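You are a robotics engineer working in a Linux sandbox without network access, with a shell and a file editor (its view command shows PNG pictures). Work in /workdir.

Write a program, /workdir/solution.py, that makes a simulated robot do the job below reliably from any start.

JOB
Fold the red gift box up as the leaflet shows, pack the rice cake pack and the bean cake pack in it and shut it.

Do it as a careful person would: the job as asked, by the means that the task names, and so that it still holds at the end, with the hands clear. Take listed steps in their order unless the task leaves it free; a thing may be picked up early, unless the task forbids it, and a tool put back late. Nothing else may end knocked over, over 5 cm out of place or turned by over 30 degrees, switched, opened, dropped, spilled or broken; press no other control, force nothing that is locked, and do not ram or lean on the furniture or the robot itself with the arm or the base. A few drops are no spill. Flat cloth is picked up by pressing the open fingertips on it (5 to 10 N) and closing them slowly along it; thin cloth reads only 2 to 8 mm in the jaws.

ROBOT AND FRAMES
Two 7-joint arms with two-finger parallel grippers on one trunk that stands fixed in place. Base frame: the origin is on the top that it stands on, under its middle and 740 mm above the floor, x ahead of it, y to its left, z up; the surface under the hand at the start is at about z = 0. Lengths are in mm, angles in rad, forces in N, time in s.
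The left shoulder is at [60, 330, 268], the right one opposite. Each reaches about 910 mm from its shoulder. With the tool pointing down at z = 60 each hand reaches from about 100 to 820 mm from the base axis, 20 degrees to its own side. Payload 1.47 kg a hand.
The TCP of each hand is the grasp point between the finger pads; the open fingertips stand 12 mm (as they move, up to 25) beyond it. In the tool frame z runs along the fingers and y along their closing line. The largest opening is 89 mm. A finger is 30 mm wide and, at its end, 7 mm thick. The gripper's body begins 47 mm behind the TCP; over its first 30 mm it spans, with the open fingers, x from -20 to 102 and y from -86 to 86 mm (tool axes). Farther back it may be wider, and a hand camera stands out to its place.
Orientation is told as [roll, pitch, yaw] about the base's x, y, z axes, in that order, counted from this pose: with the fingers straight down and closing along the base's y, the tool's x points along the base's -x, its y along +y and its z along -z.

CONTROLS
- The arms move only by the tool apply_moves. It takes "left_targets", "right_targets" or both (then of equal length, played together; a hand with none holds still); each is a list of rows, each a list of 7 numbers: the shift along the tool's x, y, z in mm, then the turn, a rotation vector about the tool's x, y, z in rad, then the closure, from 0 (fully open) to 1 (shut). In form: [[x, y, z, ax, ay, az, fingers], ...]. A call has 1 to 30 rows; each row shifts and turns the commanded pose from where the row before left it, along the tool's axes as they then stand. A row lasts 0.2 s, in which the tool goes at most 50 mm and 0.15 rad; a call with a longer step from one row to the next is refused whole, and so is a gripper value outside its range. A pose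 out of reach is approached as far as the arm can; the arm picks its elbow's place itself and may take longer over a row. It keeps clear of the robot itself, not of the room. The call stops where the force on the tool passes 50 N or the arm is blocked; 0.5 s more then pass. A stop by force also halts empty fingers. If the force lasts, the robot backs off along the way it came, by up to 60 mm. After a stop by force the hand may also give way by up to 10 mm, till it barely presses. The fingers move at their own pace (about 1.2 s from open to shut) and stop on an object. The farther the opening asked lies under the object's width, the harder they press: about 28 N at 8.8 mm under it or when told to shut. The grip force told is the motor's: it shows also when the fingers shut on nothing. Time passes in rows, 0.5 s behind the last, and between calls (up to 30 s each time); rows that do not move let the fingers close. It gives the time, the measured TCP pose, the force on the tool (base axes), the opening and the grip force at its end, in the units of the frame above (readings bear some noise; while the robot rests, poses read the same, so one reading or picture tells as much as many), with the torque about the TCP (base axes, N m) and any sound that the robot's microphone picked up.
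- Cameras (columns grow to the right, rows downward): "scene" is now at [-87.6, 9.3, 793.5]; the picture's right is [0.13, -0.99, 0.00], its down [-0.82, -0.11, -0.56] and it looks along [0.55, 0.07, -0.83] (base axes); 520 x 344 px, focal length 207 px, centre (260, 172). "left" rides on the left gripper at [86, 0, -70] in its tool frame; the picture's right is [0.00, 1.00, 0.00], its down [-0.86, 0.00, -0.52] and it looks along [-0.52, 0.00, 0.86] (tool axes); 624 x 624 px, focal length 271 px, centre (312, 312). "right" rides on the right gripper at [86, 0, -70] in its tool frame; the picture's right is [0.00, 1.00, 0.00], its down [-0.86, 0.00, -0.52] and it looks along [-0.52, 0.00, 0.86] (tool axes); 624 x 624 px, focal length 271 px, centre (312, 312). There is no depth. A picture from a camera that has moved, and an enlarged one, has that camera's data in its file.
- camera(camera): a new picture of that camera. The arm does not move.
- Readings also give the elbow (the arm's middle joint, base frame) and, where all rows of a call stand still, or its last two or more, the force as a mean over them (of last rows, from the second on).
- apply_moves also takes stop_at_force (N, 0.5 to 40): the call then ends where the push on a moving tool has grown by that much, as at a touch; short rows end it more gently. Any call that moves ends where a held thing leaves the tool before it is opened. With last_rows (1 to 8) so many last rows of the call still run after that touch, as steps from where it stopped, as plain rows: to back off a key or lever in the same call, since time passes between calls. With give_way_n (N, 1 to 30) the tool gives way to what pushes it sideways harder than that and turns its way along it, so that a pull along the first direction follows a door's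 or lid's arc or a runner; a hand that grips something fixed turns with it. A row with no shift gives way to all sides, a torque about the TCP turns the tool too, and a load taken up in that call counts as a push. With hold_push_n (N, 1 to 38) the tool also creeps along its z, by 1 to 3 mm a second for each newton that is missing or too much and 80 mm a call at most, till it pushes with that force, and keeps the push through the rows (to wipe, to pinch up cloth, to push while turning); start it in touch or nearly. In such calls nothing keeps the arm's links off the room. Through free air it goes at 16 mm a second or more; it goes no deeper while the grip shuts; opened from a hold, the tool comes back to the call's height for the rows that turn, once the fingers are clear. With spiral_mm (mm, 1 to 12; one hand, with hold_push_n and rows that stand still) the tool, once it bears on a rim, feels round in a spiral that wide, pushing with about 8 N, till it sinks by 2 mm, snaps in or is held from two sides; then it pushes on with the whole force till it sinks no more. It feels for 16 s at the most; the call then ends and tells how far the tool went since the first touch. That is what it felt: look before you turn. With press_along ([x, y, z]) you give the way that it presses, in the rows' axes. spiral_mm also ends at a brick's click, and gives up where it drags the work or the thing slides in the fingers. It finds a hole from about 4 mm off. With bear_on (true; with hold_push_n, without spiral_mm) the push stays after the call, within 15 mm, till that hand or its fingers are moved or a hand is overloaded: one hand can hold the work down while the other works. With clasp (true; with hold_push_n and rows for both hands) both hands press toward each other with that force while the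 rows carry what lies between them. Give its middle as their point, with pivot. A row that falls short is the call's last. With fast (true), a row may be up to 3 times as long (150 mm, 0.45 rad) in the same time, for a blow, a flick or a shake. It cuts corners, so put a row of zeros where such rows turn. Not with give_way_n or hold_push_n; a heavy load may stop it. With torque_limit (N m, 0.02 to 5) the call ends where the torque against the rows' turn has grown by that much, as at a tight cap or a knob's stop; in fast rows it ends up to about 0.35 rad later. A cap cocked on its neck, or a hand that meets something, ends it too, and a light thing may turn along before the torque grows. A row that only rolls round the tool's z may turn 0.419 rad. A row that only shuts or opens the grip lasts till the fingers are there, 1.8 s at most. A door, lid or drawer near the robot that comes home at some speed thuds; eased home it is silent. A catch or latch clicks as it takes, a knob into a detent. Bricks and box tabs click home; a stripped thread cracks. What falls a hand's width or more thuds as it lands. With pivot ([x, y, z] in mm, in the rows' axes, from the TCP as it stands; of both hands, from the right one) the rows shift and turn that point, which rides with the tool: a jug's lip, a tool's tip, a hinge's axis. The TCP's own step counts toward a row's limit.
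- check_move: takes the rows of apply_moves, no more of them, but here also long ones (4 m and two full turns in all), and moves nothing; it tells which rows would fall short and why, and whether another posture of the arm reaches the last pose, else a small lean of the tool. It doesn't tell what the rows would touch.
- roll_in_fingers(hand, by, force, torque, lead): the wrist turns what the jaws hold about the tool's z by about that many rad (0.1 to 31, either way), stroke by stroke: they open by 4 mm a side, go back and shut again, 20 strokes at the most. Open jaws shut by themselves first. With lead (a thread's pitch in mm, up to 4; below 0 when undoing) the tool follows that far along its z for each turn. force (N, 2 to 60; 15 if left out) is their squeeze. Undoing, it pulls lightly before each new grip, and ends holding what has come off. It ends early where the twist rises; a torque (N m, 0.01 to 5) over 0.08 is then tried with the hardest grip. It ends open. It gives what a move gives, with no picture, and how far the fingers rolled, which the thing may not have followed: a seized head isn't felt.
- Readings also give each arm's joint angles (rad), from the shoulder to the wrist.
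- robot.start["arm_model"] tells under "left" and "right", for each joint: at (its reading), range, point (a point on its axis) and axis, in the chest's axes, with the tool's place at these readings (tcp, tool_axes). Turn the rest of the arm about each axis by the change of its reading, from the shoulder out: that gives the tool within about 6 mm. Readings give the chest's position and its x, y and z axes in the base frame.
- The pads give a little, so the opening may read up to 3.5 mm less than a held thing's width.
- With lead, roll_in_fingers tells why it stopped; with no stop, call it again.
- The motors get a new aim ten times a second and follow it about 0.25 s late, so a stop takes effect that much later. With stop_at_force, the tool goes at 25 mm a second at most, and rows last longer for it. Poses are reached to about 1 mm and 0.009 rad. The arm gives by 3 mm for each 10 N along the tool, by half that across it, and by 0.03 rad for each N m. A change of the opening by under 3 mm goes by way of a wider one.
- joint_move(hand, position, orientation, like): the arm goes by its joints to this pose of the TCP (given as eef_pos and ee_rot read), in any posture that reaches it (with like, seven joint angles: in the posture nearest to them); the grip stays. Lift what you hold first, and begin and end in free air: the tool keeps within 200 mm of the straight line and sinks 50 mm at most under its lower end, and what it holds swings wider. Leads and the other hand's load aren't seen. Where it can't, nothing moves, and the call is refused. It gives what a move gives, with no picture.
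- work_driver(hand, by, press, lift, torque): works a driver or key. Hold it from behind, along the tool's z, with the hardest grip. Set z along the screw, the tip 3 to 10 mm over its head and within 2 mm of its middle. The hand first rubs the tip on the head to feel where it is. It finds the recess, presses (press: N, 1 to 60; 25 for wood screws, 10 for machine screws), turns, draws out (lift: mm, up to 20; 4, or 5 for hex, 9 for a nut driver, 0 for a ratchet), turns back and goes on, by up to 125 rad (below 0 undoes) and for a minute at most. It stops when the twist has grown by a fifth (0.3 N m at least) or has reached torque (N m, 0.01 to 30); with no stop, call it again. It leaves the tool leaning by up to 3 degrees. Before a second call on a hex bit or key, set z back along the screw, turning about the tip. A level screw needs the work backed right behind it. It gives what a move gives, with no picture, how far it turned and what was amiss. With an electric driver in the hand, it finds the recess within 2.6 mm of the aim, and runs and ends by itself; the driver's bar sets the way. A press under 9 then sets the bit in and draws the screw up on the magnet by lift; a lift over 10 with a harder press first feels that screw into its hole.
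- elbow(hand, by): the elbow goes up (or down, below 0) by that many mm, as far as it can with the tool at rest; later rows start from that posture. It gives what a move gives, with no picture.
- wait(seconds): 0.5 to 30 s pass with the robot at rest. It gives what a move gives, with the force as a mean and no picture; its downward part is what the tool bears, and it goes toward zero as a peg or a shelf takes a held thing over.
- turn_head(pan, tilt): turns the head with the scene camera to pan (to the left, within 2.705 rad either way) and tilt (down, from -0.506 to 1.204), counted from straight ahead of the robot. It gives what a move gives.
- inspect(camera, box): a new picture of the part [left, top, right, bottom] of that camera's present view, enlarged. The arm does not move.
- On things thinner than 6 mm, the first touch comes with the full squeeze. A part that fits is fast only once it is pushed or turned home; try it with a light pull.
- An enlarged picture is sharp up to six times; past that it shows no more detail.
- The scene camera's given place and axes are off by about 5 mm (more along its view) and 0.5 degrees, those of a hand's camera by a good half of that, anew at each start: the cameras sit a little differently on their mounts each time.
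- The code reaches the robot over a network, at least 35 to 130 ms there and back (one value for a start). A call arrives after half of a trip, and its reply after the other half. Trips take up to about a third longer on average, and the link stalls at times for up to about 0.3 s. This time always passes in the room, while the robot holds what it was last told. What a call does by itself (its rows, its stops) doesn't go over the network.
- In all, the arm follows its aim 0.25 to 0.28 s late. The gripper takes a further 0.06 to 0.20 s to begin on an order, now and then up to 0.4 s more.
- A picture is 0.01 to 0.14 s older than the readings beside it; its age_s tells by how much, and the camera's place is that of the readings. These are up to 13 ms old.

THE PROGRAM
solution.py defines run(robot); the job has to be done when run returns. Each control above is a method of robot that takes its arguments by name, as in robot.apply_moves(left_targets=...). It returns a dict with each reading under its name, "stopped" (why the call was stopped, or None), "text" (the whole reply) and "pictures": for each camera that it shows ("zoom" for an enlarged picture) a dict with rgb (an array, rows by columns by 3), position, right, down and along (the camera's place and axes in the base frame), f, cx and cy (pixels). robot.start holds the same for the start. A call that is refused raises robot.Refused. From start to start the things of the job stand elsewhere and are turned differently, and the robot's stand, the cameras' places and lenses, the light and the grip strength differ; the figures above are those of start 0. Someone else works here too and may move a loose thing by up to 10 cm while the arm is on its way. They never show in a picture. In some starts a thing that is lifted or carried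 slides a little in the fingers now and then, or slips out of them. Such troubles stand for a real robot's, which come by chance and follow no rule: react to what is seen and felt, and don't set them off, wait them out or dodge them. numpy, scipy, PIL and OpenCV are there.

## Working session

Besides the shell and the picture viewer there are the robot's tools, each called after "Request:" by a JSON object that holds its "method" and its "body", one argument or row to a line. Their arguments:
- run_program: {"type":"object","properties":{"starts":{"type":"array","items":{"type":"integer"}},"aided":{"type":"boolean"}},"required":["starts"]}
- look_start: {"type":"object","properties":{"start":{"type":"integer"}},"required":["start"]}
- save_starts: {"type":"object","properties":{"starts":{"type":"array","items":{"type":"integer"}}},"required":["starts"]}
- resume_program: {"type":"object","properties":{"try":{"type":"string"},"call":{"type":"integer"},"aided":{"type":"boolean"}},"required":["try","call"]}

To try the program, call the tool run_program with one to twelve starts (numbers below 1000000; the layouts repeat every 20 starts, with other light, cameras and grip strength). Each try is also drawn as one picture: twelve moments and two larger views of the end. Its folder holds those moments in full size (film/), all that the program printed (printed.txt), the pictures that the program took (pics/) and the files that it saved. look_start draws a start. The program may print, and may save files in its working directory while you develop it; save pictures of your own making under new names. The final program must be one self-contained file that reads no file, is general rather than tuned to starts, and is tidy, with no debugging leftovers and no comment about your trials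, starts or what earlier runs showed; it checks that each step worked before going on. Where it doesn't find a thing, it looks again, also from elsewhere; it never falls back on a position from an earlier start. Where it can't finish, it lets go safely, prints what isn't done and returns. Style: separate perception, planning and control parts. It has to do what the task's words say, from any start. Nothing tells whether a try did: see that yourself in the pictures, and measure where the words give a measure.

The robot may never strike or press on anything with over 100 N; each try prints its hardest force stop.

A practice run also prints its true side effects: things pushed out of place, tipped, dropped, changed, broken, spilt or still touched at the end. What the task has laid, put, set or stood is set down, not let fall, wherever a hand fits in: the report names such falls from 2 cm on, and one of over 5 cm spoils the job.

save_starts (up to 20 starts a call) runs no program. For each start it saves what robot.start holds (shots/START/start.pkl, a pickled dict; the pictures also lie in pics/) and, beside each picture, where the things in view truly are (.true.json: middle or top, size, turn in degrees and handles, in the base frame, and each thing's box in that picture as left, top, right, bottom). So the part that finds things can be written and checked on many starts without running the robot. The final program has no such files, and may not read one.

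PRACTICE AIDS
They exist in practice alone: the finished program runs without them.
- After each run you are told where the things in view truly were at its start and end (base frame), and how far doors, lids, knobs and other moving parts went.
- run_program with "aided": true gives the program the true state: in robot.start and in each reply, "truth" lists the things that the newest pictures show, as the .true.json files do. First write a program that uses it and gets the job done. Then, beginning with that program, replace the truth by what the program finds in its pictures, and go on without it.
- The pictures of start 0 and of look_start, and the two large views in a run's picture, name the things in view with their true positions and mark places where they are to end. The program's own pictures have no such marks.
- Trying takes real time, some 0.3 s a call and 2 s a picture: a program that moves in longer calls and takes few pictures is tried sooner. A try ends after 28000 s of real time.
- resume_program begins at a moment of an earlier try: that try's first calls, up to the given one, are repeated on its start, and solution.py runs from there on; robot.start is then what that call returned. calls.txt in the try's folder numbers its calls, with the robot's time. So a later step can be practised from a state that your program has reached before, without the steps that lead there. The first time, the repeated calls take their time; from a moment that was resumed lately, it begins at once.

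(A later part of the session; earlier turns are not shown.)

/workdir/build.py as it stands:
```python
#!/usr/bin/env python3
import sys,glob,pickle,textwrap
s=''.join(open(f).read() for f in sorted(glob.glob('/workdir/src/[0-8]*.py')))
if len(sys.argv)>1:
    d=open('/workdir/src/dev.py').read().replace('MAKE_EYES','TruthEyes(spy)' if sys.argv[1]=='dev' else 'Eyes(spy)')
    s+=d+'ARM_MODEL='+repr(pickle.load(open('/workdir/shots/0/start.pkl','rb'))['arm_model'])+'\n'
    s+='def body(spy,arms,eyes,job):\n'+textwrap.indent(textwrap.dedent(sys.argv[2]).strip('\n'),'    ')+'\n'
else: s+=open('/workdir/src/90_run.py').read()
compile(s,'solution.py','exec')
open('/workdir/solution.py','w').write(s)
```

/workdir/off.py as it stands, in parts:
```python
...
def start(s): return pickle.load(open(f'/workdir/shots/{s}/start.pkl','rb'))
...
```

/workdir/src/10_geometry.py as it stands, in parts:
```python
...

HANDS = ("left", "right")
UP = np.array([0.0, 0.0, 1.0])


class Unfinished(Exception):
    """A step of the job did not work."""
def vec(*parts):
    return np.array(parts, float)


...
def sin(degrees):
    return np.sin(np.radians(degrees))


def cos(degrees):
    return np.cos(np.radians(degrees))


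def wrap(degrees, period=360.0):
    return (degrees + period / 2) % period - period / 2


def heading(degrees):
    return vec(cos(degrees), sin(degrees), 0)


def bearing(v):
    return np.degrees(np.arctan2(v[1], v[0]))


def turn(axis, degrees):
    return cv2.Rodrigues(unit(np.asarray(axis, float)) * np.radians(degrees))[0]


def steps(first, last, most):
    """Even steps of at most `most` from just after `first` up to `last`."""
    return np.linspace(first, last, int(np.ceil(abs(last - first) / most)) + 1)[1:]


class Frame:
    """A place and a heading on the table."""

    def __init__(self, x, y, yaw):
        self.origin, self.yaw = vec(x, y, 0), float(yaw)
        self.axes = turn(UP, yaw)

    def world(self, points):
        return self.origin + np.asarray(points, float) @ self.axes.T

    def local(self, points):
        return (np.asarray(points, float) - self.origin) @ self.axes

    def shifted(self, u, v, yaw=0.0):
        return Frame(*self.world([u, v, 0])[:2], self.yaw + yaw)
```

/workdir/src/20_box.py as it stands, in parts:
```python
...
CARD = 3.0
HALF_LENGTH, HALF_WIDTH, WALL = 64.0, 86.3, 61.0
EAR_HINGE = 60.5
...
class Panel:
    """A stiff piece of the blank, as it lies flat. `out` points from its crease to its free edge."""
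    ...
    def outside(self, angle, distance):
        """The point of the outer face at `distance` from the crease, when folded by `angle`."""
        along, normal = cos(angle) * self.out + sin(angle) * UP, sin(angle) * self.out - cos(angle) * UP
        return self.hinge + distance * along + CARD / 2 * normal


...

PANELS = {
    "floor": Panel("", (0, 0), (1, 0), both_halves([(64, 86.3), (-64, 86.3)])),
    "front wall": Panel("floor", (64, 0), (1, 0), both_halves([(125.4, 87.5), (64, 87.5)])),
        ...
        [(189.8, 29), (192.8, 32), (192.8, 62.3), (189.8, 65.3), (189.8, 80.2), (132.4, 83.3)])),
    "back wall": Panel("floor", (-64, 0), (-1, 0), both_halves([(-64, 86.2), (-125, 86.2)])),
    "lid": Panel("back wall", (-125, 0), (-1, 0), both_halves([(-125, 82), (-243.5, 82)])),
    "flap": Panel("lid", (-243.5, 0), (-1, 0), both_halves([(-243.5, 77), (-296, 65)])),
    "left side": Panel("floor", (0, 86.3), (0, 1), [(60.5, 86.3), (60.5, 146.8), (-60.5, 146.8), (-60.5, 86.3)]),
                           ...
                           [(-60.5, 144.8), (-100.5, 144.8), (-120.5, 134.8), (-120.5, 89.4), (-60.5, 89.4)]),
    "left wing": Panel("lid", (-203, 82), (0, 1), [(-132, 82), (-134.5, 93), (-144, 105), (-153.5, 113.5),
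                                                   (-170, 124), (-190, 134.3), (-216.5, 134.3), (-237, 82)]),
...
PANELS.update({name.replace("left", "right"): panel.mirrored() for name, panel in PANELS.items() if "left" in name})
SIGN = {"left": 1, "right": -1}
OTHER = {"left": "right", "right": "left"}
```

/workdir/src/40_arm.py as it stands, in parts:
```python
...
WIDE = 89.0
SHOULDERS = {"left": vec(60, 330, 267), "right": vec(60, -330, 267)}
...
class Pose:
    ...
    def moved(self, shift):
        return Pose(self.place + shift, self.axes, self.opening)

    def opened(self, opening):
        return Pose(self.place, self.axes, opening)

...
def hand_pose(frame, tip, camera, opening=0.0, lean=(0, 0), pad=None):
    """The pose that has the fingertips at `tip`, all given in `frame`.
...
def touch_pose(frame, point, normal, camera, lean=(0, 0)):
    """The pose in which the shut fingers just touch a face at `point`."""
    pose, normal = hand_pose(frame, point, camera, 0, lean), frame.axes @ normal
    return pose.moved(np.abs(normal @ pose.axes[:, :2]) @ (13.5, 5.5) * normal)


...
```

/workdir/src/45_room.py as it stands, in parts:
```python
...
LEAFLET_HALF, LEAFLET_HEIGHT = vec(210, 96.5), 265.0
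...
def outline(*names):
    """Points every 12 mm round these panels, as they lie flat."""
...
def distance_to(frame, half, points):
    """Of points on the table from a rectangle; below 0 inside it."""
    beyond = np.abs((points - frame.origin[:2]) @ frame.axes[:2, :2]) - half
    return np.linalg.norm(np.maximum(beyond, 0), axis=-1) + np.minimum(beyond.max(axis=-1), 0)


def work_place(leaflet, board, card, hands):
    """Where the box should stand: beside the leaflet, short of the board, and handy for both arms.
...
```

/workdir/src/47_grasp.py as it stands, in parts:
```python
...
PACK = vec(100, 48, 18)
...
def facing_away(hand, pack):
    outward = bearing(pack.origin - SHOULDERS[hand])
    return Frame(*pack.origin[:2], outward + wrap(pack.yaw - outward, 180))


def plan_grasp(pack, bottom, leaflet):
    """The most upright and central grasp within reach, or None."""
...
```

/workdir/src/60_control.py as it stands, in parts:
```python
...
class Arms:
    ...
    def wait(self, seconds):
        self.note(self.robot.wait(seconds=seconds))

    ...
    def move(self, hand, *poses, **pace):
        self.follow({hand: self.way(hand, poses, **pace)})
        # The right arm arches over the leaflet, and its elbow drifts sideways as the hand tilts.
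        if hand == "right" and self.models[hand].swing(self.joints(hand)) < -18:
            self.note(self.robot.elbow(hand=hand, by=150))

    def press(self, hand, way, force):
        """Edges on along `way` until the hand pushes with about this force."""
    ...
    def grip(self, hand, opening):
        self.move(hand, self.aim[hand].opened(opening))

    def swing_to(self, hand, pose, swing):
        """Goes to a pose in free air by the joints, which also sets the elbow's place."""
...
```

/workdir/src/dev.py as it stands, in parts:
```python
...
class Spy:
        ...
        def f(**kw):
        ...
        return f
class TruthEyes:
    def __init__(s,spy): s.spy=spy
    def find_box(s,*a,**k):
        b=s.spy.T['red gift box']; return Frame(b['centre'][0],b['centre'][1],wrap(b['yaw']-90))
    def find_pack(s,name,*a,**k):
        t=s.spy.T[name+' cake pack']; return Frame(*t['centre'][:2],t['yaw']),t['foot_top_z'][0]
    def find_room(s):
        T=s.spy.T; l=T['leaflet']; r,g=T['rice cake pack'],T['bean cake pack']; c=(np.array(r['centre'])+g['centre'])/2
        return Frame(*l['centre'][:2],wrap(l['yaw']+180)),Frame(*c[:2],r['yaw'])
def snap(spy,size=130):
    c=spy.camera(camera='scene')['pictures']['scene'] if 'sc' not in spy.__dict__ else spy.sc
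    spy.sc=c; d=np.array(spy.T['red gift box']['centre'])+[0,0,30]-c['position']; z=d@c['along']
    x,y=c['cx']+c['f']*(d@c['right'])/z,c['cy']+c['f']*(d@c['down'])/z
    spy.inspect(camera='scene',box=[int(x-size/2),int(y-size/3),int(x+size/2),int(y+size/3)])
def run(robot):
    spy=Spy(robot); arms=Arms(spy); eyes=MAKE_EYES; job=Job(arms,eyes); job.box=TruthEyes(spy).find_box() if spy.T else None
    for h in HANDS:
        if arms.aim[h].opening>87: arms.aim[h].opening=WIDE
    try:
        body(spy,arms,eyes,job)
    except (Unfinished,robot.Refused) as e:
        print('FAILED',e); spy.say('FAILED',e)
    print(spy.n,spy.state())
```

```bash
cd /workdir && mkdir -p old && cp -r src old/src_a && python - <<'E'
import re
s=open('src/20_box.py').read()
s=s.replace('"floor": Panel("", (0, 0), (1, 0),','"floor": Panel("", (-64, 0), (1, 0),').replace('"back wall": Panel("floor", (-64, 0)','"back wall": Panel("", (-64, 0)')
s=s.replace('Panel("lid", (-243.5, 0), (-1, 0)','Panel("lid", (-243.5, -12), (-1, 0)').replace('Panel("lid", (-203, 82)','Panel("lid", (-201, 82)')
s=s.replace('''PANELS = {
''','''# The floor and the back wall share a crease, and each of them is measured against the table.
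PANELS = {
''')
s=s.replace('''SIGN = {"left": 1, "right": -1}
OTHER = {"left": "right", "right": "left"}
''','''FLAT = dict.fromkeys(PANELS, 0.0)


def placements(folds):
    """For each panel, the turn and the shift that take it from the flat blank to its folded place."""
    placed = {"": (np.eye(3), np.zeros(3))}
    for name, panel in PANELS.items():
        axes, origin = placed[panel.parent]
        folded = axes @ turn((panel.out[1], -panel.out[0], 0), folds.get(name, 0.0))
        placed[name] = folded, origin + (axes - folded) @ panel.hinge
    return placed


def folded_point(name, folds, point):
    axes, origin = placements(folds)[name]
    return origin + axes @ point
''')
open('src/20_box.py','w').write(s)
s=open('src/10_geometry.py').read()
s=s.replace('''HANDS = ("left", "right")
''','''HANDS = ("left", "right")
SIGN = {"left": 1, "right": -1}
OTHER = {"left": "right", "right": "left"}
''')
s=s.replace('''class Frame:''','''def between(keys, parts=4):
    """The first of these tuples, then even steps on through the others."""
    keys = np.array(keys, float)
    return [keys[0]] + [a + share * (b - a) for a, b in zip(keys, keys[1:]) for share in steps(0, 1, 1 / parts)]


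class Frame:''')
s=s.rstrip('\n')+'''

    def way_to(self, goal, parts=10):
        ends = (*self.origin[:2], self.yaw), (*goal.origin[:2], self.yaw + wrap(goal.yaw - self.yaw))
        return [Frame(*place) for place in between(ends, parts)[1:]]


'''
open('src/10_geometry.py','w').write(s)
E
cat > src/50_folds.py <<'E'
# ======================================================================================
# Planning: the folds
# ======================================================================================

class Hold:
    """Where the left hand's shut fingers hold the box down; the right hand does it in the mirror."""

    def __init__(self, point, camera, lean, force, swing):
        self.point, self.camera, self.lean, self.force, self.swing = vec(*point), camera, vec(*lean), force, swing

    def pose(self, box, hand):
        side = SIGN[hand]
        point = self.point * (1, side, 1)
        pose = hand_pose(box, point, off_wrist_stop(hand, box, point, side * self.camera), 0, self.lean * (1, side))
        return pose.moved(np.abs(pose.axes[2, :2]) @ (13, 4) * UP)


ON_FLOOR = Hold((0, 50, CARD), 75, (0, 10), force=19, swing=15)
ON_LID = Hold((-174, 18, CARD), 80, (0, 22), force=21, swing=15)
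ON_RIM = Hold((62, 68, 65), 90, (6, 28), force=12, swing=50)


def off_wrist_stop(hand, box, point, camera, margin=14.0):
    """The camera's bearing, kept from pointing at the arm's own shoulder: the wrist's range ends there."""
    off = wrap(camera + box.yaw - bearing(SHOULDERS[hand] - box.world(point)))
    return camera - off + np.copysign(max(abs(off), margin), off)


def gripping_side(box, hand, u=0.0, camera=0.0):
    return hand_pose(box, (u, SIGN[hand] * HALF_WIDTH, 25), camera)


def at_edge(box, panel, camera, opening, gap, z):
    """The outer finger's pad, `gap` beyond the free edge of a panel that lies flat."""
    tip = panel.hinge * (1, 1, 0) + (panel.length + gap) * panel.out + z * UP
    return hand_pose(box, tip, camera, opening, 5 * panel.out, panel.out)


def pushing_panel(box, panel, camera, angle):
    """The outer finger's pad against a panel that is folded by `angle`."""
    depth, opening, lean = (np.interp(angle, (20, 60, 120, 170), values)
                            for values in ((17, 11, 11, 11), (55, 55, 27, 27), (5, 5, 20, 28)))
    tip = panel.outside(angle, panel.length) - depth * UP if angle < 90 else panel.outside(angle, panel.length - depth)
    return hand_pose(box, tip, camera, opening, lean * panel.out, panel.out)


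def ear_ways(box, hand, end, gap):
    """The way that sweeps an ear in and pinches it to `gap` from its side, and the way out again.

    end: 1 for the front ear, -1 for the back ear. The ear is pushed low, or its side would give instead.
    """
    side = SIGN[hand]

    def at(beyond, inside, opening=0.0, z=18.0, lean=12.0):
        tip = (end * (EAR_HINGE + beyond + 15), side * (HALF_WIDTH - inside), z)
        off_shoulder = 20 * np.clip(beyond / 40, 0, 1) if (hand, end) == ("left", -1) else 0
        return hand_pose(box, tip, 0, opening, (off_shoulder, side * lean), pad=-side * V)
    return ([at(40, -32), at(40, 12), at(27, 31), at(10, 40), at(10, 41, 25), at(10, 42, 50), at(8, 42, 50),
             at(-28, 38, 46), at(-40, 29, 36, lean=8), at(-40, 24, 26, lean=3), at(-40, gap, gap + 2, lean=3)],
            [at(-38, 29, 36, lean=8), at(-28, 38, 46), at(14, 42, 50), at(14, 30, 50, z=95)])


def inner_wall(wall=0.0, v=-10.0):
    """The inner wall and the wall top as one panel, at the end of a front wall that is folded by `wall`."""
    panel = Panel("front wall", (129, v), (1, 0), [(189.8, 0)])
    panel.hinge = folded_point("front wall", {"front wall": wall}, panel.hinge)
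    return panel


def front_wall_strokes(box):
    """The poses and the pace of each stroke that raises the front wall and rolls the inner wall over the ears.

    The fingers first stand across the left corner, so that the outer one keeps the left side upright.
    """
    def at(corner, slant, opening, lean):
        """corner: that of the inner finger's pad which is nearest to the front wall."""
        across = heading(slant)
        return hand_pose(box, corner + 15 * heading(slant + 90), slant + 90, opening, lean * across, pad=-across)

    def pushing(wall, bend):
        panel, angle = inner_wall(wall, 42 * wall / 90), wall + bend
        tip = panel.outside(angle, WALL) - 12 * UP if angle < 90 else panel.outside(angle, WALL - 12)
        return at(tip + 24 * U, 45, 82 * wall / 90, 22)

    def pinching(u, z, slant, lean=0.0, v=36.0):
        span = vec(HALF_LENGTH + CARD / 2 - u, 87.5 - v, 0) @ heading(slant) - 0.5
        return at(vec(u, v, z), slant, span / cos(lean), lean)
    return [
        ([pushing(0, 15).moved(45 * UP), pushing(0, 15).moved(box.axes @ (6 * U))], {"stride": 20}),
        ([pushing(0, bend) for bend in steps(15, 50, 7)], {}),
        ([pushing(wall, 50) for wall in steps(0, 90, 7.5)], {}),
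        ([at((28, 43, 96), 45, 82, 22), at((25, 42, 82), 45, 82, 22)], {"stride": 8}),
        *[([pinching(u, z, 45, lean)], {"stride": 8, "twist": 0.07})
          for u, z, lean in [(22, 80, 22), (22, 68, 18), (23, 58, 12), (25, 51, 6), (27, 46, 0)]],
        ([pinching(27, 46, slant) for slant in (29, 20, 13, 6.5, 0)], {}),
        *[([pinching(u, z, 0, v=44)], {"stride": 8}) for u, z in [(33, 41), (39, 37), (45, 35), (51, 34), (57, 34)]],
    ]


def on_wall_top(box, z):
    return hand_pose(box, (56, -68, z), 180, 0, (0, -8))


def tipping_tray(box, angle, gap=0.0):
    """The shut fingers against the front wall of the tray, tipped back by `angle`."""
    pose = hand_pose(box, folded_point("floor", {"floor": angle}, (HALF_LENGTH + 8.5 + gap, 30, 44)), 90, 0, (25, 5))
    return pose.moved(4 * pose.axes[:, 2])


def laying_tray(box, angle):
    """The shut fingers on the left side's top edge of the tray, tipped back by `angle`."""
    return hand_pose(box, folded_point("floor", {"floor": angle}, (30, HALF_WIDTH, 64)), 90)


def lid_strokes(box, wall):
    """The poses and the pace of each stroke that shuts the box, whose back wall stands at `wall`.

    The shut fingers push the lid over from behind. Then they open: one goes on pushing the lid,
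    the other bends the flap in behind the front wall.
    """
    def on_lid(wall, lid, along):
        return folded_point("lid", {"back wall": wall, "lid": lid}, (PANELS["lid"].hinge[0] - along, -40, 0))

    def pushing(wall, lid, along, lean, camera):
        if wall + lid + lean > 95:
            point, normal = on_lid(wall, lid, along), -vec(sin(wall + lid), 0, cos(wall + lid))
        else:
            point = on_lid(wall, lid, PANELS["lid"].length) + 18 * vec(sin(lean), 0, -cos(lean))
            normal = -vec(cos(lean), 0, sin(lean))
        return touch_pose(box, point, normal, camera, (-lean, 0))

    def straddling(lid, flap):
        rear = on_lid(90, lid, 70)
        chord = folded_point("flap", {"back wall": 90, "lid": lid, "flap": flap}, (PANELS["flap"].hinge[0] - 33, -40, 0)) - rear
        return hand_pose(box, rear, 90, np.linalg.norm(chord), (-bearing(chord[::2]), 0), pad=-U)
    pushes = [pushing(*key) for key in between([(wall - 13, 0, 100, 15, 180), (max(wall, 45), 0, 100, 15, 180), (70, 2, 100, 15, 180),
                                                (88, 6, 100, 20, 180), (90, 30, 100, 30, 150), (90, 50, 102, 40, 90)])]
    guides = [straddling(*key) for key in between([(48, 40), (50, 80), (52, 100), (57, 108), (64, 108), (68, 106), (72, 104)])]
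    return [
        ([pushes[0].moved(box.axes @ (-15 * U))], {}),
        (pushes, {}),
        ([pushes[-1].opened(78)], {}),
        *[(guides[first:first + 5], {}) for first in range(0, len(guides), 5)],
        ([straddling(73, 80), straddling(74, 40), straddling(76, 0)], {"stride": 6}),
        *[([straddling(lid, -15)], {"stride": 4}) for lid in (82, 87, 91)],
    ]


E
cat > src/70_job.py <<'E'

# ======================================================================================
# The job
# ======================================================================================

CLEAR, OVER_LEAFLET = 130.0, LEAFLET_HEIGHT + 45
SWING = {"left": 35.0, "right": 0.0}
TRIES = 3


class Job:
    def __init__(self, arms, eyes):
        self.arms, self.eyes = arms, eyes
        self.box = self.leaflet = self.board = self.holding = None
        self.folds = dict(FLAT)

    # ---- moves that several steps share

    def look(self, *changed):
        self.box, self.folds = self.eyes.find_box(self.box, self.folds, changed)

    def rise(self, hand, height=CLEAR):
        aim = self.arms.aim[hand]
        if self.holding and self.holding[0] == hand:
            self.holding = None
        if aim.tip()[2] < height - 1:
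            self.arms.move(hand, aim.moved((height - aim.tip()[2]) * UP))

    def hover(self, hand, pose, height=CLEAR, swing=None):
        """Goes through free air to above `pose`."""
        def above(z):
            return pose.moved(max(0.0, z - pose.tip()[2]) * UP)
        track = np.linspace(self.arms.aim[hand].place[:2], pose.place[:2], 30)
        crosses = self.leaflet is None or distance_to(self.leaflet, LEAFLET_HALF * (1, 0), track).min() < 80
        self.rise(hand, OVER_LEAFLET if crosses else height)
        self.arms.swing_to(hand, above(OVER_LEAFLET if crosses else height), SWING[hand] if swing is None else swing)
        if abs(self.arms.aim[hand].opening - pose.opening) > 1:
            self.arms.grip(hand, pose.opening)
        if crosses:
            self.arms.move(hand, above(height))

    def approach(self, hand, plan, height=CLEAR, swing=None):
        """Hovers over the pose that `plan` gives for the box, and sees that the box is still there."""
        for _ in range(TRIES):
            pose = plan(self.box)
            self.hover(hand, pose, height, swing)
            self.look()
            if np.linalg.norm(plan(self.box).place - pose.place) < 8:
                return plan(self.box)
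        raise Unfinished("the box does not stay in its place")

    def stand_by(self, hand):
        pose = hand_pose(self.box, (40, SIGN[hand] * 150, 200), 0)
        if np.linalg.norm(pose.place - self.arms.aim[hand].place) > 20:
            self.hover(hand, pose, 200)

    def hold(self, hand, how):
        if self.holding == (hand, how):
            return
        self.stand_by(OTHER[hand])
        pose = self.approach(hand, lambda box: how.pose(box, hand), self.headroom(), how.swing)
        self.arms.move(hand, pose.moved(10 * UP))
        self.arms.move(hand, pose.moved(-how.force / 3.6 * UP), stride=4)
        self.arms.press(hand, -UP, how.force)
        self.holding = hand, how

    def headroom(self):
        return max(CLEAR, 30 + folded_point("floor", self.folds, (HALF_LENGTH, 0, WALL))[2])

    def take_side(self, hand, **how):
        self.arms.move(hand, self.approach(hand, lambda box: gripping_side(box, hand, **how).opened(60)))
        self.arms.grip(hand, 0)

    def let_go(self, hand):
        self.arms.grip(hand, 50)
        self.rise(hand)

    def slide_box(self, card, hands):
        goal = work_place(self.leaflet, self.board, card, hands)
        if np.linalg.norm(goal.origin - self.box.origin) < 12 and abs(wrap(goal.yaw - self.box.yaw)) < 4:
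            return
        self.stand_by("right")
        self.take_side("left")
        self.arms.move("left", *[gripping_side(box, "left") for box in self.box.way_to(goal)])
        self.box = goal
        self.let_go("left")
        self.look()

    def prise_up(self, hand, panel, camera, opening, angle):
        """Lifts a flat panel by the friction of a pad on its edge."""
        arms, out = self.arms, self.box.axes @ panel.out
        start, *slide = (at_edge(self.box, panel, camera, opening, gap, z) for gap, z in [(7, 10), (7, -0.5), (0, -0.5)])
        arms.move(hand, start)
        arms.move(hand, *slide, stride=4)
        arms.press(hand, -out, 9)
        self.felt = (arms.pose(hand).tip(out) - slide[-1].tip(out)) @ out
        self.box = self.box.shifted(*self.felt * panel.out[:2])
        arms.move(hand, *[arms.aim[hand].moved(panel.length * ((cos(a) - 1) * out + sin(a) * UP)) for a in [2, *steps(0, angle, 5)]])
        arms.move(hand, arms.aim[hand].moved(29 * out), stride=12)

    def crease(self, hand, name, camera, most, seconds):
        arms, panel = self.arms, PANELS[name]
        camera = off_wrist_stop(hand, self.box, panel.outside(0, panel.length), camera)
        self.approach(hand, lambda box: pushing_panel(box, panel, camera, 20), self.headroom())
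        if self.folds[name] < 20:
            self.prise_up(hand, panel, camera, 55, 50)
        away = self.box.axes @ panel.out

        def pushing(angle):
            return pushing_panel(self.box, panel, camera, angle)
        arms.move(hand, pushing(21).moved(8 * away), stride=12)
        arms.move(hand, *map(pushing, steps(11, most, 10)))
        arms.wait(seconds)
        arms.move(hand, *map(pushing, steps(most, most - 30, 15)), pushing(min(120, most - 30)).moved(0.4 * most * away + 16 * UP), stride=15)
        self.rise(hand, 100)
        self.look(name)

    # ---- the steps

    def survey(self):
        for hand in HANDS:
            self.hover(hand, hand_pose(Frame(330, SIGN[hand] * 420, 0), (0, 0, 0), 0, WIDE), OVER_LEAFLET, 35 * SIGN[hand])
        self.box, self.leaflet, self.board = self.eyes.survey()
        for hand, u, v, camera in [("left", 70, 0, 75), ("left", -30, 0, 60), ("left", 20, 10, -90), ("right", 40, -50, 0), ("right", 0, -50, -70)]:
            if hand == "right":
                self.stand_by("left")
            self.hover(hand, hand_pose(self.box, (u, v, 0), camera), 150)
            self.eyes.take(hand)

    def fold_sides(self):
        self.hold("right", ON_FLOOR)
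        self.crease("left", "left side", 0, 140, 4)
        self.slide_box(outline(*PANELS), {"right": [(0, -147), (115, -130), (-115, -130), (56, -68), (0, -50)],
                                          "left": [(200, -30), (200, 10), (0, 147), (-60, 110)]})
        self.hold("left", ON_FLOOR)
        self.crease("right", "right side", 0, 140, 4)

    def fold_ear(self, hand, end, gap):
        self.hold(OTHER[hand], ON_FLOOR)
        self.approach(hand, lambda box: ear_ways(box, hand, end, gap)[0][0], 85)
        (start, *sweep), (*back, up) = ear_ways(self.box, hand, end, gap)
        self.arms.move(hand, start)
        self.arms.move(hand, *sweep, stride=9)
        self.arms.wait(2)
        self.arms.move(hand, *back, stride=12)
        self.arms.move(hand, up)
        self.look(f"{hand} {'front' if end > 0 else 'back'} ear")

    def fold_ears(self):
        for hand, gap in (("right", 19), ("left", 16)):
            for end in (1, -1):
                self.fold_ear(hand, end, gap)

    def roll_front_wall(self):
        arms = self.arms
        self.stand_by("left")
        self.take_side("right", u=-30, camera=180)
        arms.move("right", arms.aim["right"].moved(-5 * UP))
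        self.approach("left", lambda box: at_edge(box, inner_wall(), 90, WIDE, 7, 0), swing=0)
        self.prise_up("left", inner_wall(), 90, WIDE, 55)
        arms.grip("left", 0)
        for poses, pace in front_wall_strokes(self.box):
            arms.move("left", *poses, **pace)
        self.let_go("right")
        arms.move("right", on_wall_top(self.box, 110), on_wall_top(self.box, 76))
        arms.move("right", on_wall_top(self.box, 64), stride=4)
        for force in (18, 30):
            arms.press("right", -UP, force)
        arms.wait(1)
        self.rise("right")
        arms.grip("left", 30)
        self.rise("left")
        self.folds.update({"front wall": 90, "wall top": 87, "inner wall": 93, "left side": 89, "right side": 89})
        self.look("front wall")

    def raise_back_wall(self):
        arms = self.arms
        self.slide_box(outline("floor", "lid", "flap", "left wing", "right wing"),
                       {"right": [(-203, -134), (-296, -20), (-203, -40)], "left": [(-203, 115), (-203, 60)]})
        self.hold("right", ON_LID)
        arms.move("left", self.approach("left", lambda box: tipping_tray(box, 0, 10), 100, swing=0))
        for first in (-6, 26, 58):
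            arms.move("left", *[tipping_tray(self.box, angle) for angle in steps(first, first + 32, 6)])
        arms.wait(2)
        arms.move("left", *[tipping_tray(self.box, angle) for angle in steps(90, 45, 9)], tipping_tray(self.box, 45, 20))
        self.stand_by("left")
        self.look("floor")

    def fold_wings(self):
        self.hold("right", ON_LID)
        self.crease("left", "left wing", 0, 163, 4)
        self.hold("left", ON_LID)
        self.crease("right", "flap", -90, 100, 0.5)
        self.crease("right", "right wing", 0, 163, 4)

    def lay_tray(self):
        self.stand_by("right")
        tilt = self.folds["floor"]
        self.approach("left", lambda box: laying_tray(box, tilt + 20), 190)
        for first, last in ((tilt + 26, 30), (30, 0)):
            self.arms.move("left", *[laying_tray(self.box, angle) for angle in steps(first, last, 6)])
        self.rise("left")
        self.folds.update({"floor": 0, "back wall": tilt})
        self.look("floor", "back wall")
        self.slide_box(outline("floor", "lid"), {"right": [(110, -40), (-240, -40)], "left": [(0, 86)]})

    def pack(self, name, floor):
        arms = self.arms
        pack, bottom = self.eyes.find_pack(name)
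        grasp = plan_grasp(pack, bottom, self.leaflet)
        if grasp is None:
            raise Unfinished("out of reach")
        hand = grasp.hand
        self.stand_by(OTHER[hand])
        self.rise(hand)
        self.hover(hand, grasp.pose(facing_away(hand, pack), bottom, 72), 100, swing=0)
        pack, bottom = self.eyes.find_pack(name, hand)
        pose = grasp.pose(facing_away(hand, pack), bottom, 72)
        arms.move(hand, pose.moved(60 * UP), pose)
        arms.grip(hand, PACK[1] - 8)
        self.rise(hand, 100)
        pose = self.approach(hand, lambda box: grasp.pose(box.shifted(-9, 0, -90), floor, PACK[1] - 8), 100)
        arms.move(hand, pose.moved(10 * UP))
        arms.move(hand, pose, stride=4)
        arms.grip(hand, PACK[1] + 8)
        self.rise(hand)
        self.look()

    def shut(self):
        self.hold("left", ON_RIM)
        wall = self.folds["back wall"]
        self.approach("right", lambda box: lid_strokes(box, wall)[0][0][0], 200)
        for poses, pace in lid_strokes(self.box, wall):
            self.arms.move("right", *poses, **pace)
        self.arms.wait(3)
        for hand in ("right", "left"):
            self.stand_by(hand)
        self.folds.update({"back wall": 90, "lid": 90, "flap": 90})
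        self.look("back wall", "lid")

    def all(self):
        self.survey()
        self.fold_sides()
        self.fold_ears()
        self.roll_front_wall()
        self.raise_back_wall()
        self.fold_wings()
        self.lay_tray()
        self.pack("rice", CARD)
        self.pack("bean", CARD + PACK[2])
        self.shut()

E
python - <<'E'
s=open('/workdir/src/dev.py').read()
a=s.index('class TruthEyes'); b=s.index('def snap')
s=s[:a]+'''TN={n:'red gift box '+(n.replace('left','#').replace('right','left').replace('#','right').replace('wing','lid wing').replace('flap','lid flap')) for n in PANELS if n!='floor'}
def true_box(T):
    b=T['red gift box']; f={n:T[t]['now'] if t in T else 0. for n,t in TN.items()}; f['floor']=float(b['tilt']); f['back wall']-=b['tilt']
    yaw=wrap(b['yaw']-90); c=np.array(b['centre'])+(64-64*cos(b['tilt']))*heading(yaw)
    return Frame(c[0],c[1],yaw),f
class TruthEyes:
    def __init__(s,spy): s.spy=spy
    def take(s,c): s.spy.camera(camera=c)
    def find_box(s,*a,**k):
        snap(s.spy,150)
        for h in HANDS: s.take(h)
        return true_box(s.spy.T)
    def find_pack(s,name,hand=None):
        if hand: s.take(hand)
        else: snap(s.spy,90,'bamboo board')
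        t=s.spy.T[name+' cake pack']; return Frame(*t['centre'][:2],t['yaw']),t['foot_top_z'][0]
    def survey(s):
        snap(s.spy,170); snap(s.spy,90,'bamboo board')
        T=s.spy.T; l=T['leaflet']; r=T['bamboo board']
        return true_box(T)[0],Frame(*l['centre'][:2],wrap(l['yaw']+180)),Frame(*r['centre'][:2],r['yaw'])
'''+s[b:]
s=s.replace("def snap(spy,size=130):","def snap(spy,size=130,what='red gift box'):").replace("d=np.array(spy.T['red gift box']['centre'])+[0,0,30]","d=np.array(spy.T.get(what,spy.T['red gift box'])['centre'])+[-30*(size>100),0,0]")
s=s.replace("job.box=TruthEyes(spy).find_box() if spy.T else None","\n    if 'red gift box' in spy.T and robot.start.get('time',1)>0: job.box,job.folds=true_box(spy.T)").replace("job=Job(arms,eyes); \n","job=Job(arms,eyes)\n")
open('/workdir/src/dev.py','w').write(s)
E
tail -15 src/dev.py; ./build.py dev "job.all()"
```

```text
def snap(spy,size=130,what='red gift box'):
    c=spy.camera(camera='scene')['pictures']['scene'] if 'sc' not in spy.__dict__ else spy.sc
    spy.sc=c; d=np.array(spy.T.get(what,spy.T['red gift box'])['centre'])+[-30*(size>100),0,0]-c['position']; z=d@c['along']
    x,y=c['cx']+c['f']*(d@c['right'])/z,c['cy']+c['f']*(d@c['down'])/z
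    spy.inspect(camera='scene',box=[int(x-size/2),int(y-size/3),int(x+size/2),int(y+size/3)])
def run(robot):
    spy=Spy(robot); arms=Arms(spy); eyes=MAKE_EYES; job=Job(arms,eyes)
    if 'red gift box' in spy.T and robot.start.get('time',1)>0: job.box,job.folds=true_box(spy.T)
    for h in HANDS:
        if arms.aim[h].opening>87: arms.aim[h].opening=WIDE
    try:
        body(spy,arms,eyes,job)
    except (Unfinished,robot.Refused) as e:
        print('FAILED',e); spy.say('FAILED',e)
    print(spy.n,spy.state())
```

Request:
{"method": "run_program", "body": {
  "starts": [9,0,14],
  "aided": true
}}

```text
start 9: the program ran to its end; ended at 375 s after 317 calls; force stops 0; side effects: gift lid is still touched; picture: runs/041_start9/film.png
truly, at the start (base frame, mm): red gift box middle [316.0, 162.0, 2.0], turned 96.0 degrees; rice cake pack middle [705.0, 223.0, 17.0], turned 180.0 degrees; red gift box inside top [314.0, 162.0, 3.0], turned 96.0 degrees; bean cake pack middle [705.0, 123.0, 17.0], turned 180.0 degrees; leaflet middle [313.0, -99.0, 133.0], turned -175.0 degrees; red gift box left front ear middle [418.0, 55.0, 2.0], turned to -0.0 degrees (shut 90.0, open 0.0); red gift box left side middle [329.0, 45.0, 2.0], turned to -0.0 degrees (shut 90.0, open 0.0); red gift box right front ear middle [393.0, 288.0, 2.0], turned to -0.0 degrees (shut 90.0, open 0.0); red gift box wall top middle [444.0, 176.0, 2.0], turned to -0.0 degrees (shut 90.0, open 0.0); red gift box front wall middle [410.0, 172.0, 2.0], turned to -0.0 degrees (shut 90.0, open 0.0); red gift box inner wall middle [477.0, 180.0, 2.0], turned to -0.0 degrees (shut 90.0, open 0.0); red gift box left back ear middle [239.0, 36.0, 2.0], turned to 0.0 degrees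 (shut 90.0, open 0.0); red gift box right side middle [303.0, 278.0, 2.0], turned to -0.0 degrees (shut 90.0, open 0.0); red gift box back wall middle [222.0, 152.0, 2.0], turned to -0.0 degrees (shut 90.0, open 0.0); red gift box right back ear middle [214.0, 268.0, 2.0], turned to 0.0 degrees (shut 90.0, open 0.0); bamboo board middle [705.0, 173.0, 6.0], turned 180.0 degrees
truly, at the end (base frame, mm): red gift box middle [476.0, 217.0, 43.0], turned 95.0 degrees; rice cake pack middle [705.0, 223.0, 17.0], turned 180.0 degrees; red gift box inside top [474.0, 217.0, 43.0], turned 95.0 degrees; bean cake pack middle [705.0, 123.0, 17.0], turned 180.0 degrees; red gift box lid middle [308.0, 202.0, 1.0], turned to 0.1 degrees (shut 90.0, open 0.0); red gift box right lid wing middle [298.0, 282.0, 23.0], turned to 94.7 degrees (shut 90.0, open 0.0); red gift box back wall middle [397.0, 210.0, 2.0], turned to 40.0 degrees (shut 90.0, open 0.0); red gift box right back ear middle [405.0, 268.0, 27.0], turned to 89.8 degrees (shut 90.0, open 0.0); red gift box lid flap middle [223.0, 195.0, 2.0], turned to 0.1 degrees (shut 90.0, open 0.0); red gift box left back ear middle [414.0, 154.0, 27.0], turned to 87.0 degrees (shut 90.0, open 0.0); red gift box left lid wing middle [314.0, 98.0, 2.0], turned to 0.3 degrees (shut 90.0, open 0.0); red gift box right side middle [449.0, 302.0, 66.0], turned to 89.7 degrees (shut 90.0, open 0.0); red gift box left side middle [464.0, 129.0, 66.0], turned to 88.7 degrees (shut 90.0, open 0.0); red gift box wall top middle [483.0, 218.0, 129.0], turned to 78.5 degrees (shut 90.0, open 0.0); red gift box inner wall middle [499.0, 219.0, 104.0], turned to 100.7 degrees (shut 90.0, open 0.0); red gift box front wall middle [506.0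, 220.0, 108.0], turned to 89.7 degrees (shut 90.0, open 0.0)
truly, parts that move: red gift box left front ear turns from 90 (shut) to 0 (open) degrees: -0 at the start, -4.7 to 156.1 on the way, 89.6 at the end; red gift box left side turns from 90 (shut) to 0 (open) degrees: -0 at the start, -0 to 137.1 on the way, 88.7 at the end; red gift box right front ear turns from 90 (shut) to 0 (open) degrees: -0 at the start, -5 to 158.9 on the way, 89.6 at the end; red gift box wall top turns from 90 (shut) to 0 (open) degrees: -0 at the start, -0 to 80.6 on the way, 78.5 at the end; red gift box front wall turns from 90 (shut) to 0 (open) degrees: -0 at the start, -0 to 90.4 on the way, 89.7 at the end; red gift box inner wall turns from 90 (shut) to 0 (open) degrees: -0 at the start, -0 to 123 on the way, 100.7 at the end; red gift box left back ear turns from 90 (shut) to 0 (open) degrees: 0 at the start, -4.7 to 157.8 on the way, 87 at the end; red gift box right side turns from 90 (shut) to 0 (open) degrees: -0 at the start, -0 to 137.3 on the way, 89.7 at the end
FAILED a move was cut short: out of reach
316 {'feR': 90, 'sR': 89, 'feL': 90, 'wt': 78, 'fw': 90, 'iw': 101, 'beR': 87, 'sL': 90, 'bw': 40, 'beL': 90, 'wR': 0, 'wL': 95, 'lid': 0, 'fl': 0, 'box': '476,217,43,y5,t40', 'rice': '705,223,17,y180,t0', 'bean': '705,123,17,y180,t0'}

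start 0: the program ran to its end; ended at 367 s after 304 calls; force stops 1, the hardest at 50 N; side effects: gift lid is still touched; picture: runs/041_start0/film.png
truly, at the start (base frame, mm): red gift box middle [276.0, 161.0, 2.0], turned 95.0 degrees; rice cake pack middle [721.0, 221.0, 17.0], turned 136.0 degrees; red gift box inside top [275.0, 161.0, 3.0], turned 95.0 degrees; bean cake pack middle [652.0, 149.0, 17.0], turned 136.0 degrees; red gift box left front ear middle [376.0, 52.0, 2.0], turned to -0.0 degrees (shut 90.0, open 0.0); leaflet middle [275.0, -108.0, 133.0], turned -179.0 degrees; red gift box inner wall middle [438.0, 174.0, 2.0], turned to -0.0 degrees (shut 90.0, open 0.0); red gift box wall top middle [405.0, 171.0, 2.0], turned to -0.0 degrees (shut 90.0, open 0.0); red gift box front wall middle [371.0, 169.0, 2.0], turned to -0.0 degrees (shut 90.0, open 0.0); red gift box left side middle [286.0, 44.0, 2.0], turned to -0.0 degrees (shut 90.0, open 0.0); red gift box right front ear middle [357.0, 285.0, 2.0], turned to -0.0 degrees (shut 90.0, open 0.0); red gift box right side middle [267.0, 278.0, 2.0], turned to -0.0 degrees (shut 90.0, open 0.0); red gift box left back ear middle [196.0, 37.0, 2.0], turned to 0.0 degrees (shut 90.0, open 0.0); bamboo board middle [687.0, 185.0, 6.0], turned 136.0 degrees; red gift box right back ear middle [177.0, 270.0, 2.0], turned to 0.0 degrees (shut 90.0, open 0.0); red gift box back wall middle [182.0, 153.0, 2.0], turned to -0.0 degrees (shut 90.0, open 0.0)
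truly, at the end (base frame, mm): red gift box middle [461.0, 191.0, 42.0], turned 88.0 degrees; rice cake pack middle [721.0, 221.0, 17.0], turned 136.0 degrees; red gift box inside top [459.0, 191.0, 42.0], turned 88.0 degrees; bean cake pack middle [652.0, 149.0, 17.0], turned 136.0 degrees; red gift box lid middle [291.0, 197.0, 2.0], turned to 0.0 degrees (shut 90.0, open 0.0); red gift box right lid wing middle [291.0, 278.0, 23.0], turned to 94.8 degrees (shut 90.0, open 0.0); red gift box back wall middle [381.0, 194.0, 2.0], turned to 39.6 degrees (shut 90.0, open 0.0); red gift box right back ear middle [396.0, 251.0, 27.0], turned to 88.1 degrees (shut 90.0, open 0.0); red gift box lid flap middle [207.0, 201.0, 2.0], turned to 0.1 degrees (shut 90.0, open 0.0); red gift box left back ear middle [391.0, 136.0, 27.0], turned to 86.9 degrees (shut 90.0, open 0.0); red gift box left lid wing middle [285.0, 94.0, 2.0], turned to 0.3 degrees (shut 90.0, open 0.0); red gift box right side middle [445.0, 278.0, 66.0], turned to 89.9 degrees (shut 90.0, open 0.0); red gift box left side middle [438.0, 105.0, 66.0], turned to 88.8 degrees (shut 90.0, open 0.0); red gift box wall top middle [469.0, 191.0, 129.0], turned to 82.6 degrees (shut 90.0, open 0.0); red gift box front wall middle [491.0, 190.0, 107.0], turned to 89.6 degrees (shut 90.0, open 0.0); red gift box inner wall middle [485.0, 190.0, 103.0], turned to 96.6 degrees (shut 90.0, open 0.0)
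truly, parts that move: red gift box left front ear turns from 90 (shut) to 0 (open) degrees: -0 at the start, -5.3 to 157.8 on the way, 89.6 at the end; red gift box inner wall turns from 90 (shut) to 0 (open) degrees: -0 at the start, -0 to 122.5 on the way, 96.6 at the end; red gift box wall top turns from 90 (shut) to 0 (open) degrees: -0 at the start, -0 to 84.5 on the way, 82.6 at the end; red gift box front wall turns from 90 (shut) to 0 (open) degrees: -0 at the start, -0 to 90.4 on the way, 89.6 at the end; red gift box left side turns from 90 (shut) to 0 (open) degrees: -0 at the start, -0 to 137.4 on the way, 88.8 at the end; red gift box right front ear turns from 90 (shut) to 0 (open) degrees: -0 at the start, -5.9 to 159 on the way, 89.6 at the end; red gift box right side turns from 90 (shut) to 0 (open) degrees: -0 at the start, -0 to 137.7 on the way, 89.9 at the end; red gift box left back ear turns from 90 (shut) to 0 (open) degrees: 0 at the start, -5.3 to 156.7 on the way, 86.9 at the end
FAILED a move was cut short: stopped in row 4 (left hand): the force on the tool passed its limit at 50 N (the readings are from after the stop); the commanded pose is now the measured one
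304 {'feR': 90, 'iw': 97, 'wt': 83, 'fw': 90, 'sR': 89, 'feL': 90, 'sL': 90, 'beR': 87, 'beL': 88, 'bw': 40, 'wL': 95, 'lid': 0, 'wR': 0, 'fl': 0, 'box': '461,191,42,y-2,t40', 'rice': '721,221,17,y136,t0', 'bean': '652,149,17,y136,t0'}

start 14: the program crashed; ended at 12 s after 10 calls; force stops 0; side effects: none; picture: runs/041_start14/film.png
truly, at the start (base frame, mm): red gift box middle [429.0, -56.0, 2.0], turned 53.0 degrees; rice cake pack middle [738.0, -263.0, 17.0], turned -141.0 degrees; red gift box inside top [427.0, -55.0, 3.0], turned 53.0 degrees; bean cake pack middle [801.0, -340.0, 17.0], turned -141.0 degrees; leaflet middle [222.0, -256.0, 133.0], turned 133.0 degrees; red gift box right back ear middle [428.0, 92.0, 2.0], turned to 0.0 degrees (shut 90.0, open 0.0); red gift box back wall middle [354.0, 2.0, 2.0], turned to -0.0 degrees (shut 90.0, open 0.0); red gift box right lid wing middle [343.0, 141.0, 2.0], turned to 0.0 degrees (shut 90.0, open 0.0); red gift box lid middle [283.0, 57.0, 2.0], turned to -0.0 degrees (shut 90.0, open 0.0); red gift box right side middle [500.0, 37.0, 2.0], turned to -0.0 degrees (shut 90.0, open 0.0); red gift box left front ear middle [429.0, -203.0, 2.0], turned to -0.0 degrees (shut 90.0, open 0.0); red gift box lid flap middle [215.0, 108.0, 2.0], turned to -0.0 degrees (shut 90.0, open 0.0); red gift box left back ear middle [286.0, -94.0, 2.0], turned to 0.0 degrees (shut 90.0, open 0.0); red gift box left lid wing middle [217.0, -24.0, 2.0], turned to 0.0 degrees (shut 90.0, open 0.0); red gift box right front ear middle [572.0, -18.0, 2.0], turned to -0.0 degrees (shut 90.0, open 0.0); red gift box front wall middle [504.0, -113.0, 2.0], turned to -0.0 degrees (shut 90.0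, open 0.0)
truly, at the end (base frame, mm): red gift box middle [429.0, -56.0, 2.0], turned 53.0 degrees; rice cake pack middle [738.0, -263.0, 17.0], turned -141.0 degrees; red gift box inside top [427.0, -55.0, 3.0], turned 53.0 degrees; bean cake pack middle [801.0, -340.0, 17.0], turned -141.0 degrees; leaflet middle [222.0, -256.0, 133.0], turned 133.0 degrees; racket charging dock middle [537.0, -721.0, 301.0], turned -135.0 degrees; red gift box left front ear middle [429.0, -203.0, 2.0], turned to -0.0 degrees (shut 90.0, open 0.0); mosquito racket middle [537.0, -721.0, 509.0], turned -135.0 degrees; red gift box left side middle [358.0, -149.0, 2.0], turned to -0.0 degrees (shut 90.0, open 0.0); red gift box right lid wing middle [343.0, 141.0, 2.0], turned to 0.0 degrees (shut 90.0, open 0.0)
truly, parts that move: red gift box right back ear turns from 90 (shut) to 0 (open) degrees: 0 at the start, 0 to 0 on the way, 0 at the end; red gift box back wall turns from 90 (shut) to 0 (open) degrees: -0 at the start, -0 to -0 on the way, -0 at the end; red gift box right lid wing turns from 90 (shut) to 0 (open) degrees: 0 at the start, 0 to 0 on the way, 0 at the end; red gift box lid turns from 90 (shut) to 0 (open) degrees: -0 at the start, -0 to -0 on the way, -0 at the end; red gift box right side turns from 90 (shut) to 0 (open) degrees: -0 at the start, -0 to -0 on the way, -0 at the end; red gift box left front ear turns from 90 (shut) to 0 (open) degrees: -0 at the start, -0 to -0 on the way, -0 at the end; red gift box lid flap turns from 90 (shut) to 0 (open) degrees: -0 at the start, -0 to -0 on the way, -0 at the end; red gift box left back ear turns from 90 (shut) to 0 (open) degrees: 0 at the start, 0 to 0 on the way, 0 at the end
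Traceback (most recent call last):
  File "solution.py", line 962, in run
    body(spy,arms,eyes,job)
    ~~~~^^^^^^^^^^^^^^^^^^^
  File "solution.py", line 968, in body
    job.all()
    ~~~~~~~^^
  File "solution.py", line 868, in all
    self.survey()
    ~~~~~~~~~~~^^
  File "solution.py", line 749, in survey
    self.box, self.leaflet, self.board = self.eyes.survey()
                                         ~~~~~~~~~~~~~~~~^^
  File "solution.py", line 949, in survey
    T=s.spy.T; l=T['leaflet']; r=T['bamboo board']
                                 ~^^^^^^^^^^^^^^^^
KeyError: 'bamboo board'
```

```bash
cd /workdir; ls -la --time-style=full-iso runs/041_start9/log.txt runs/041_start0/log.txt runs/041_start14/log.txt
grep -vE "camera|inspect" runs/041_start9/log.txt | tail -62; echo; grep -vE "camera|inspect" runs/041_start0/log.txt | tail -8
```

```text
-rw-r--r-- 1 agent agent 14815 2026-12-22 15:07:28.420408147 +0000 runs/041_start0/log.txt
-rw-r--r-- 1 agent agent   509 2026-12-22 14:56:56.313498628 +0000 runs/041_start14/log.txt
-rw-r--r-- 1 agent agent 15514 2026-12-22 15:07:24.449918143 +0000 runs/041_start9/log.txt
230 276 press R 455,144,89 w0 F-4,-2,27 o2 e-2 c132 box=394,212,2,y6,t1
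231 277 press R 455,144,88 w0 F-3,-4,29 o0 e-2 c132 
232 279 roll_front_wall R 455,144,88 w0 F-4,-3,30 o0 e-2 c132 wt=81
233 280 rise R 451,138,154 w0 F0,0,0 o0 e-2 c176 bw=0 box=393,212,2,y5,t0
234 281 roll_front_wall L 449,275,58 w30 F0,0,1 o0 e0 wt=79
235 282 rise L 449,274,153 w30 F1,0,-1 o0 e0 
239 284 rise R 451,137,223 w0 F0,0,-1 o0 e-2 c194 
240 288 hover R 446,66,224 w0 F0,0,0 o0 e0 c152 
241 290 hover L 385,298,151 w30 F-1,0,0 o0 e33 
242 292 hover L 385,298,151 w60 F0,0,0 o0 e33 
246 293 take_side L 386,298,49 w60 F0,0,0 o0 e18 
247 295 take_side L 386,298,49 w3 F0,0,0 o0 e19 
248 297 slide_box L 482,305,49 w3 F1,0,0 o0 e21 sL=90 box=490,219,2,y5,t0
249 299 let_go L 483,304,49 w49 F0,-1,0 o0 e21 box=490,217,2,y5,t0
250 300 rise L 483,304,153 w49 F0,0,0 o0 e17 
254 302 rise L 483,304,223 w49 F0,0,0 o0 e23 
255 303 hover L 517,371,224 w49 F1,0,0 o0 e33 
256 304 hover L 517,370,224 w0 F0,0,0 o0 e32 
257 306 hover R 382,120,188 w0 F0,0,0 o0 e5 c189 
258 307 hover R 320,174,152 w0 F0,0,1 o0 e11 c172 
262 308 hold R 319,175,41 w0 F1,0,0 o0 e13 c131 
263 310 hold R 318,176,31 w0 F-2,-2,10 o0 e14 c129 box=491,218,2,y5,t0
264 310 press R 318,176,31 w0 F-4,-3,14 o0 e14 c129 
265 311 press R 319,176,31 w0 F-4,-5,18 o0 e14 c129 
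266 312 press R 318,176,31 w0 F-4,-3,19 o0 e13 c129 
267 313 press R 318,176,31 w0 F-4,-4,20 o0 e13 c129 
268 314 press R 318,176,31 w0 F-3,-3,22 o0 e13 c128 
269 315 hover L 548,313,173 w0 F0,-1,0 o21 e26 
270 317 hover L 578,256,122 w0 F0,0,0 o21 e14 
274 318 raise_back_wall L 579,257,63 w0 F1,1,1 o22 e23 
275 320 raise_back_wall L 538,254,120 w0 F4,1,3 o21 e26 bw=18 lid=8 box=485,218,37,y5,t25
276 322 raise_back_wall L 469,248,158 w0 F2,0,1 o20 e17 beR=87 bw=57 beL=90 lid=4 box=458,215,62,y5,t61
277 324 raise_back_wall L 392,241,156 w0 F1,0,2 o21 e0 beR=90 bw=90 lid=0 box=428,213,66,y5,t90
278 326 raise_back_wall L 392,241,156 w0 F1,0,1 o21 e0 
279 328 raise_back_wall L 514,253,161 w0 F-1,0,0 o21 e23 wt=78 iw=101 beR=87 bw=40 box=476,217,43,y5,t40
280 329 rise L 514,252,222 w0 F-1,0,0 o21 e23 
281 331 hover L 516,311,223 w0 F1,-1,0 o21 e6 
282 333 hover L 518,371,225 w0 F0,-1,0 o22 e0 
286 335 hover L 281,306,181 w0 F0,0,0 o21 e-35 
287 336 hover L 281,306,182 w54 F0,0,0 o20 e-35 
291 339 prise_up L 280,316,34 w54 F0,0,-1 o20 e-46 
292 340 prise_up L 281,310,24 w55 F-1,2,4 o21 e-46 
293 341 press L 281,309,25 w55 F0,4,4 o21 e-46 
294 342 press L 281,309,25 w56 F1,7,0 o21 e-46 
295 342 press L 281,308,25 w56 F2,9,0 o21 e-46 
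296 345 prise_up L 283,289,65 w56 F-1,6,4 o21 e-52 wL=51
297 346 prise_up L 281,314,64 w54 F-1,0,0 o20 e-50 wL=21
298 348 crease L 280,314,26 w54 F0,0,0 o21 e-44 
299 352 crease L 288,243,44 w27 F0,2,2 o21 e-33 wL=163
300 356 crease L 287,243,44 w27 F1,1,1 o21 e-33 wL=164
301 358 crease L 280,324,82 w27 F0,1,-1 o21 e-35 wL=95
302 359 rise L 280,324,123 w27 F1,0,0 o21 e-39 
306 361 rise R 316,171,221 w0 F0,0,0 o0 e6 c207 
307 364 hover R 544,72,225 w0 F0,0,1 o0 e0 c154 
308 365 rise L 280,324,182 w27 F-1,0,0 o0 e-41 
309 368 hover L 315,230,182 w27 F0,0,0 o0 e-17 
310 369 hover L 315,230,182 w0 F0,0,-1 o0 e-17 
314 371 hold L 316,230,40 w0 F0,1,-2 o0 e-15 
315 372 hold L 315,230,30 w0 F-8,0,23 o0 e-12 
REFUSED joint_move it found no way there; nothing moved [225.12149759204266, 183.00513706642235, 181.16841034685734]
316 375 hover R 294,159,191 w0 F0,0,-1 o24 e0 c200  right hand out of reach, approached as far as the arm can: row 10 (row 10: the arm would meet the other arm; short by 18.0 mm and 0.087 rad)
FAILED a move was cut short: out of reach

295 356 rise R 298,165,223 w0 F0,0,0 o0 e4 c204 
296 358 hover R 510,39,224 w0 F1,0,1 o0 e0 c145 
297 360 rise L 279,320,183 w27 F0,0,0 o0 e53 
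298 362 hover L 304,224,182 w27 F0,0,0 o0 e15 
299 363 hover L 304,224,182 w0 F0,0,-1 o0 e15 
303 365 hold L 302,223,41 w0 F0,0,-2 o0 e10 
304 367 hold L 304,224,31 w0 F-2,0,5 o0 e9 box=461,191,42,y-2,t40 stops so far: 1, the hardest at 50 N stopped in row 4 (left hand): the force on the tool passed its limit at 50 N (the readings are from after the stop); the commanded pose is now the measured one
FAILED a move was cut short: stopped in row 4 (left hand): the force on the tool passed its limit at 50 N (the readings are from after the stop); the commanded pose is now the measured one
```

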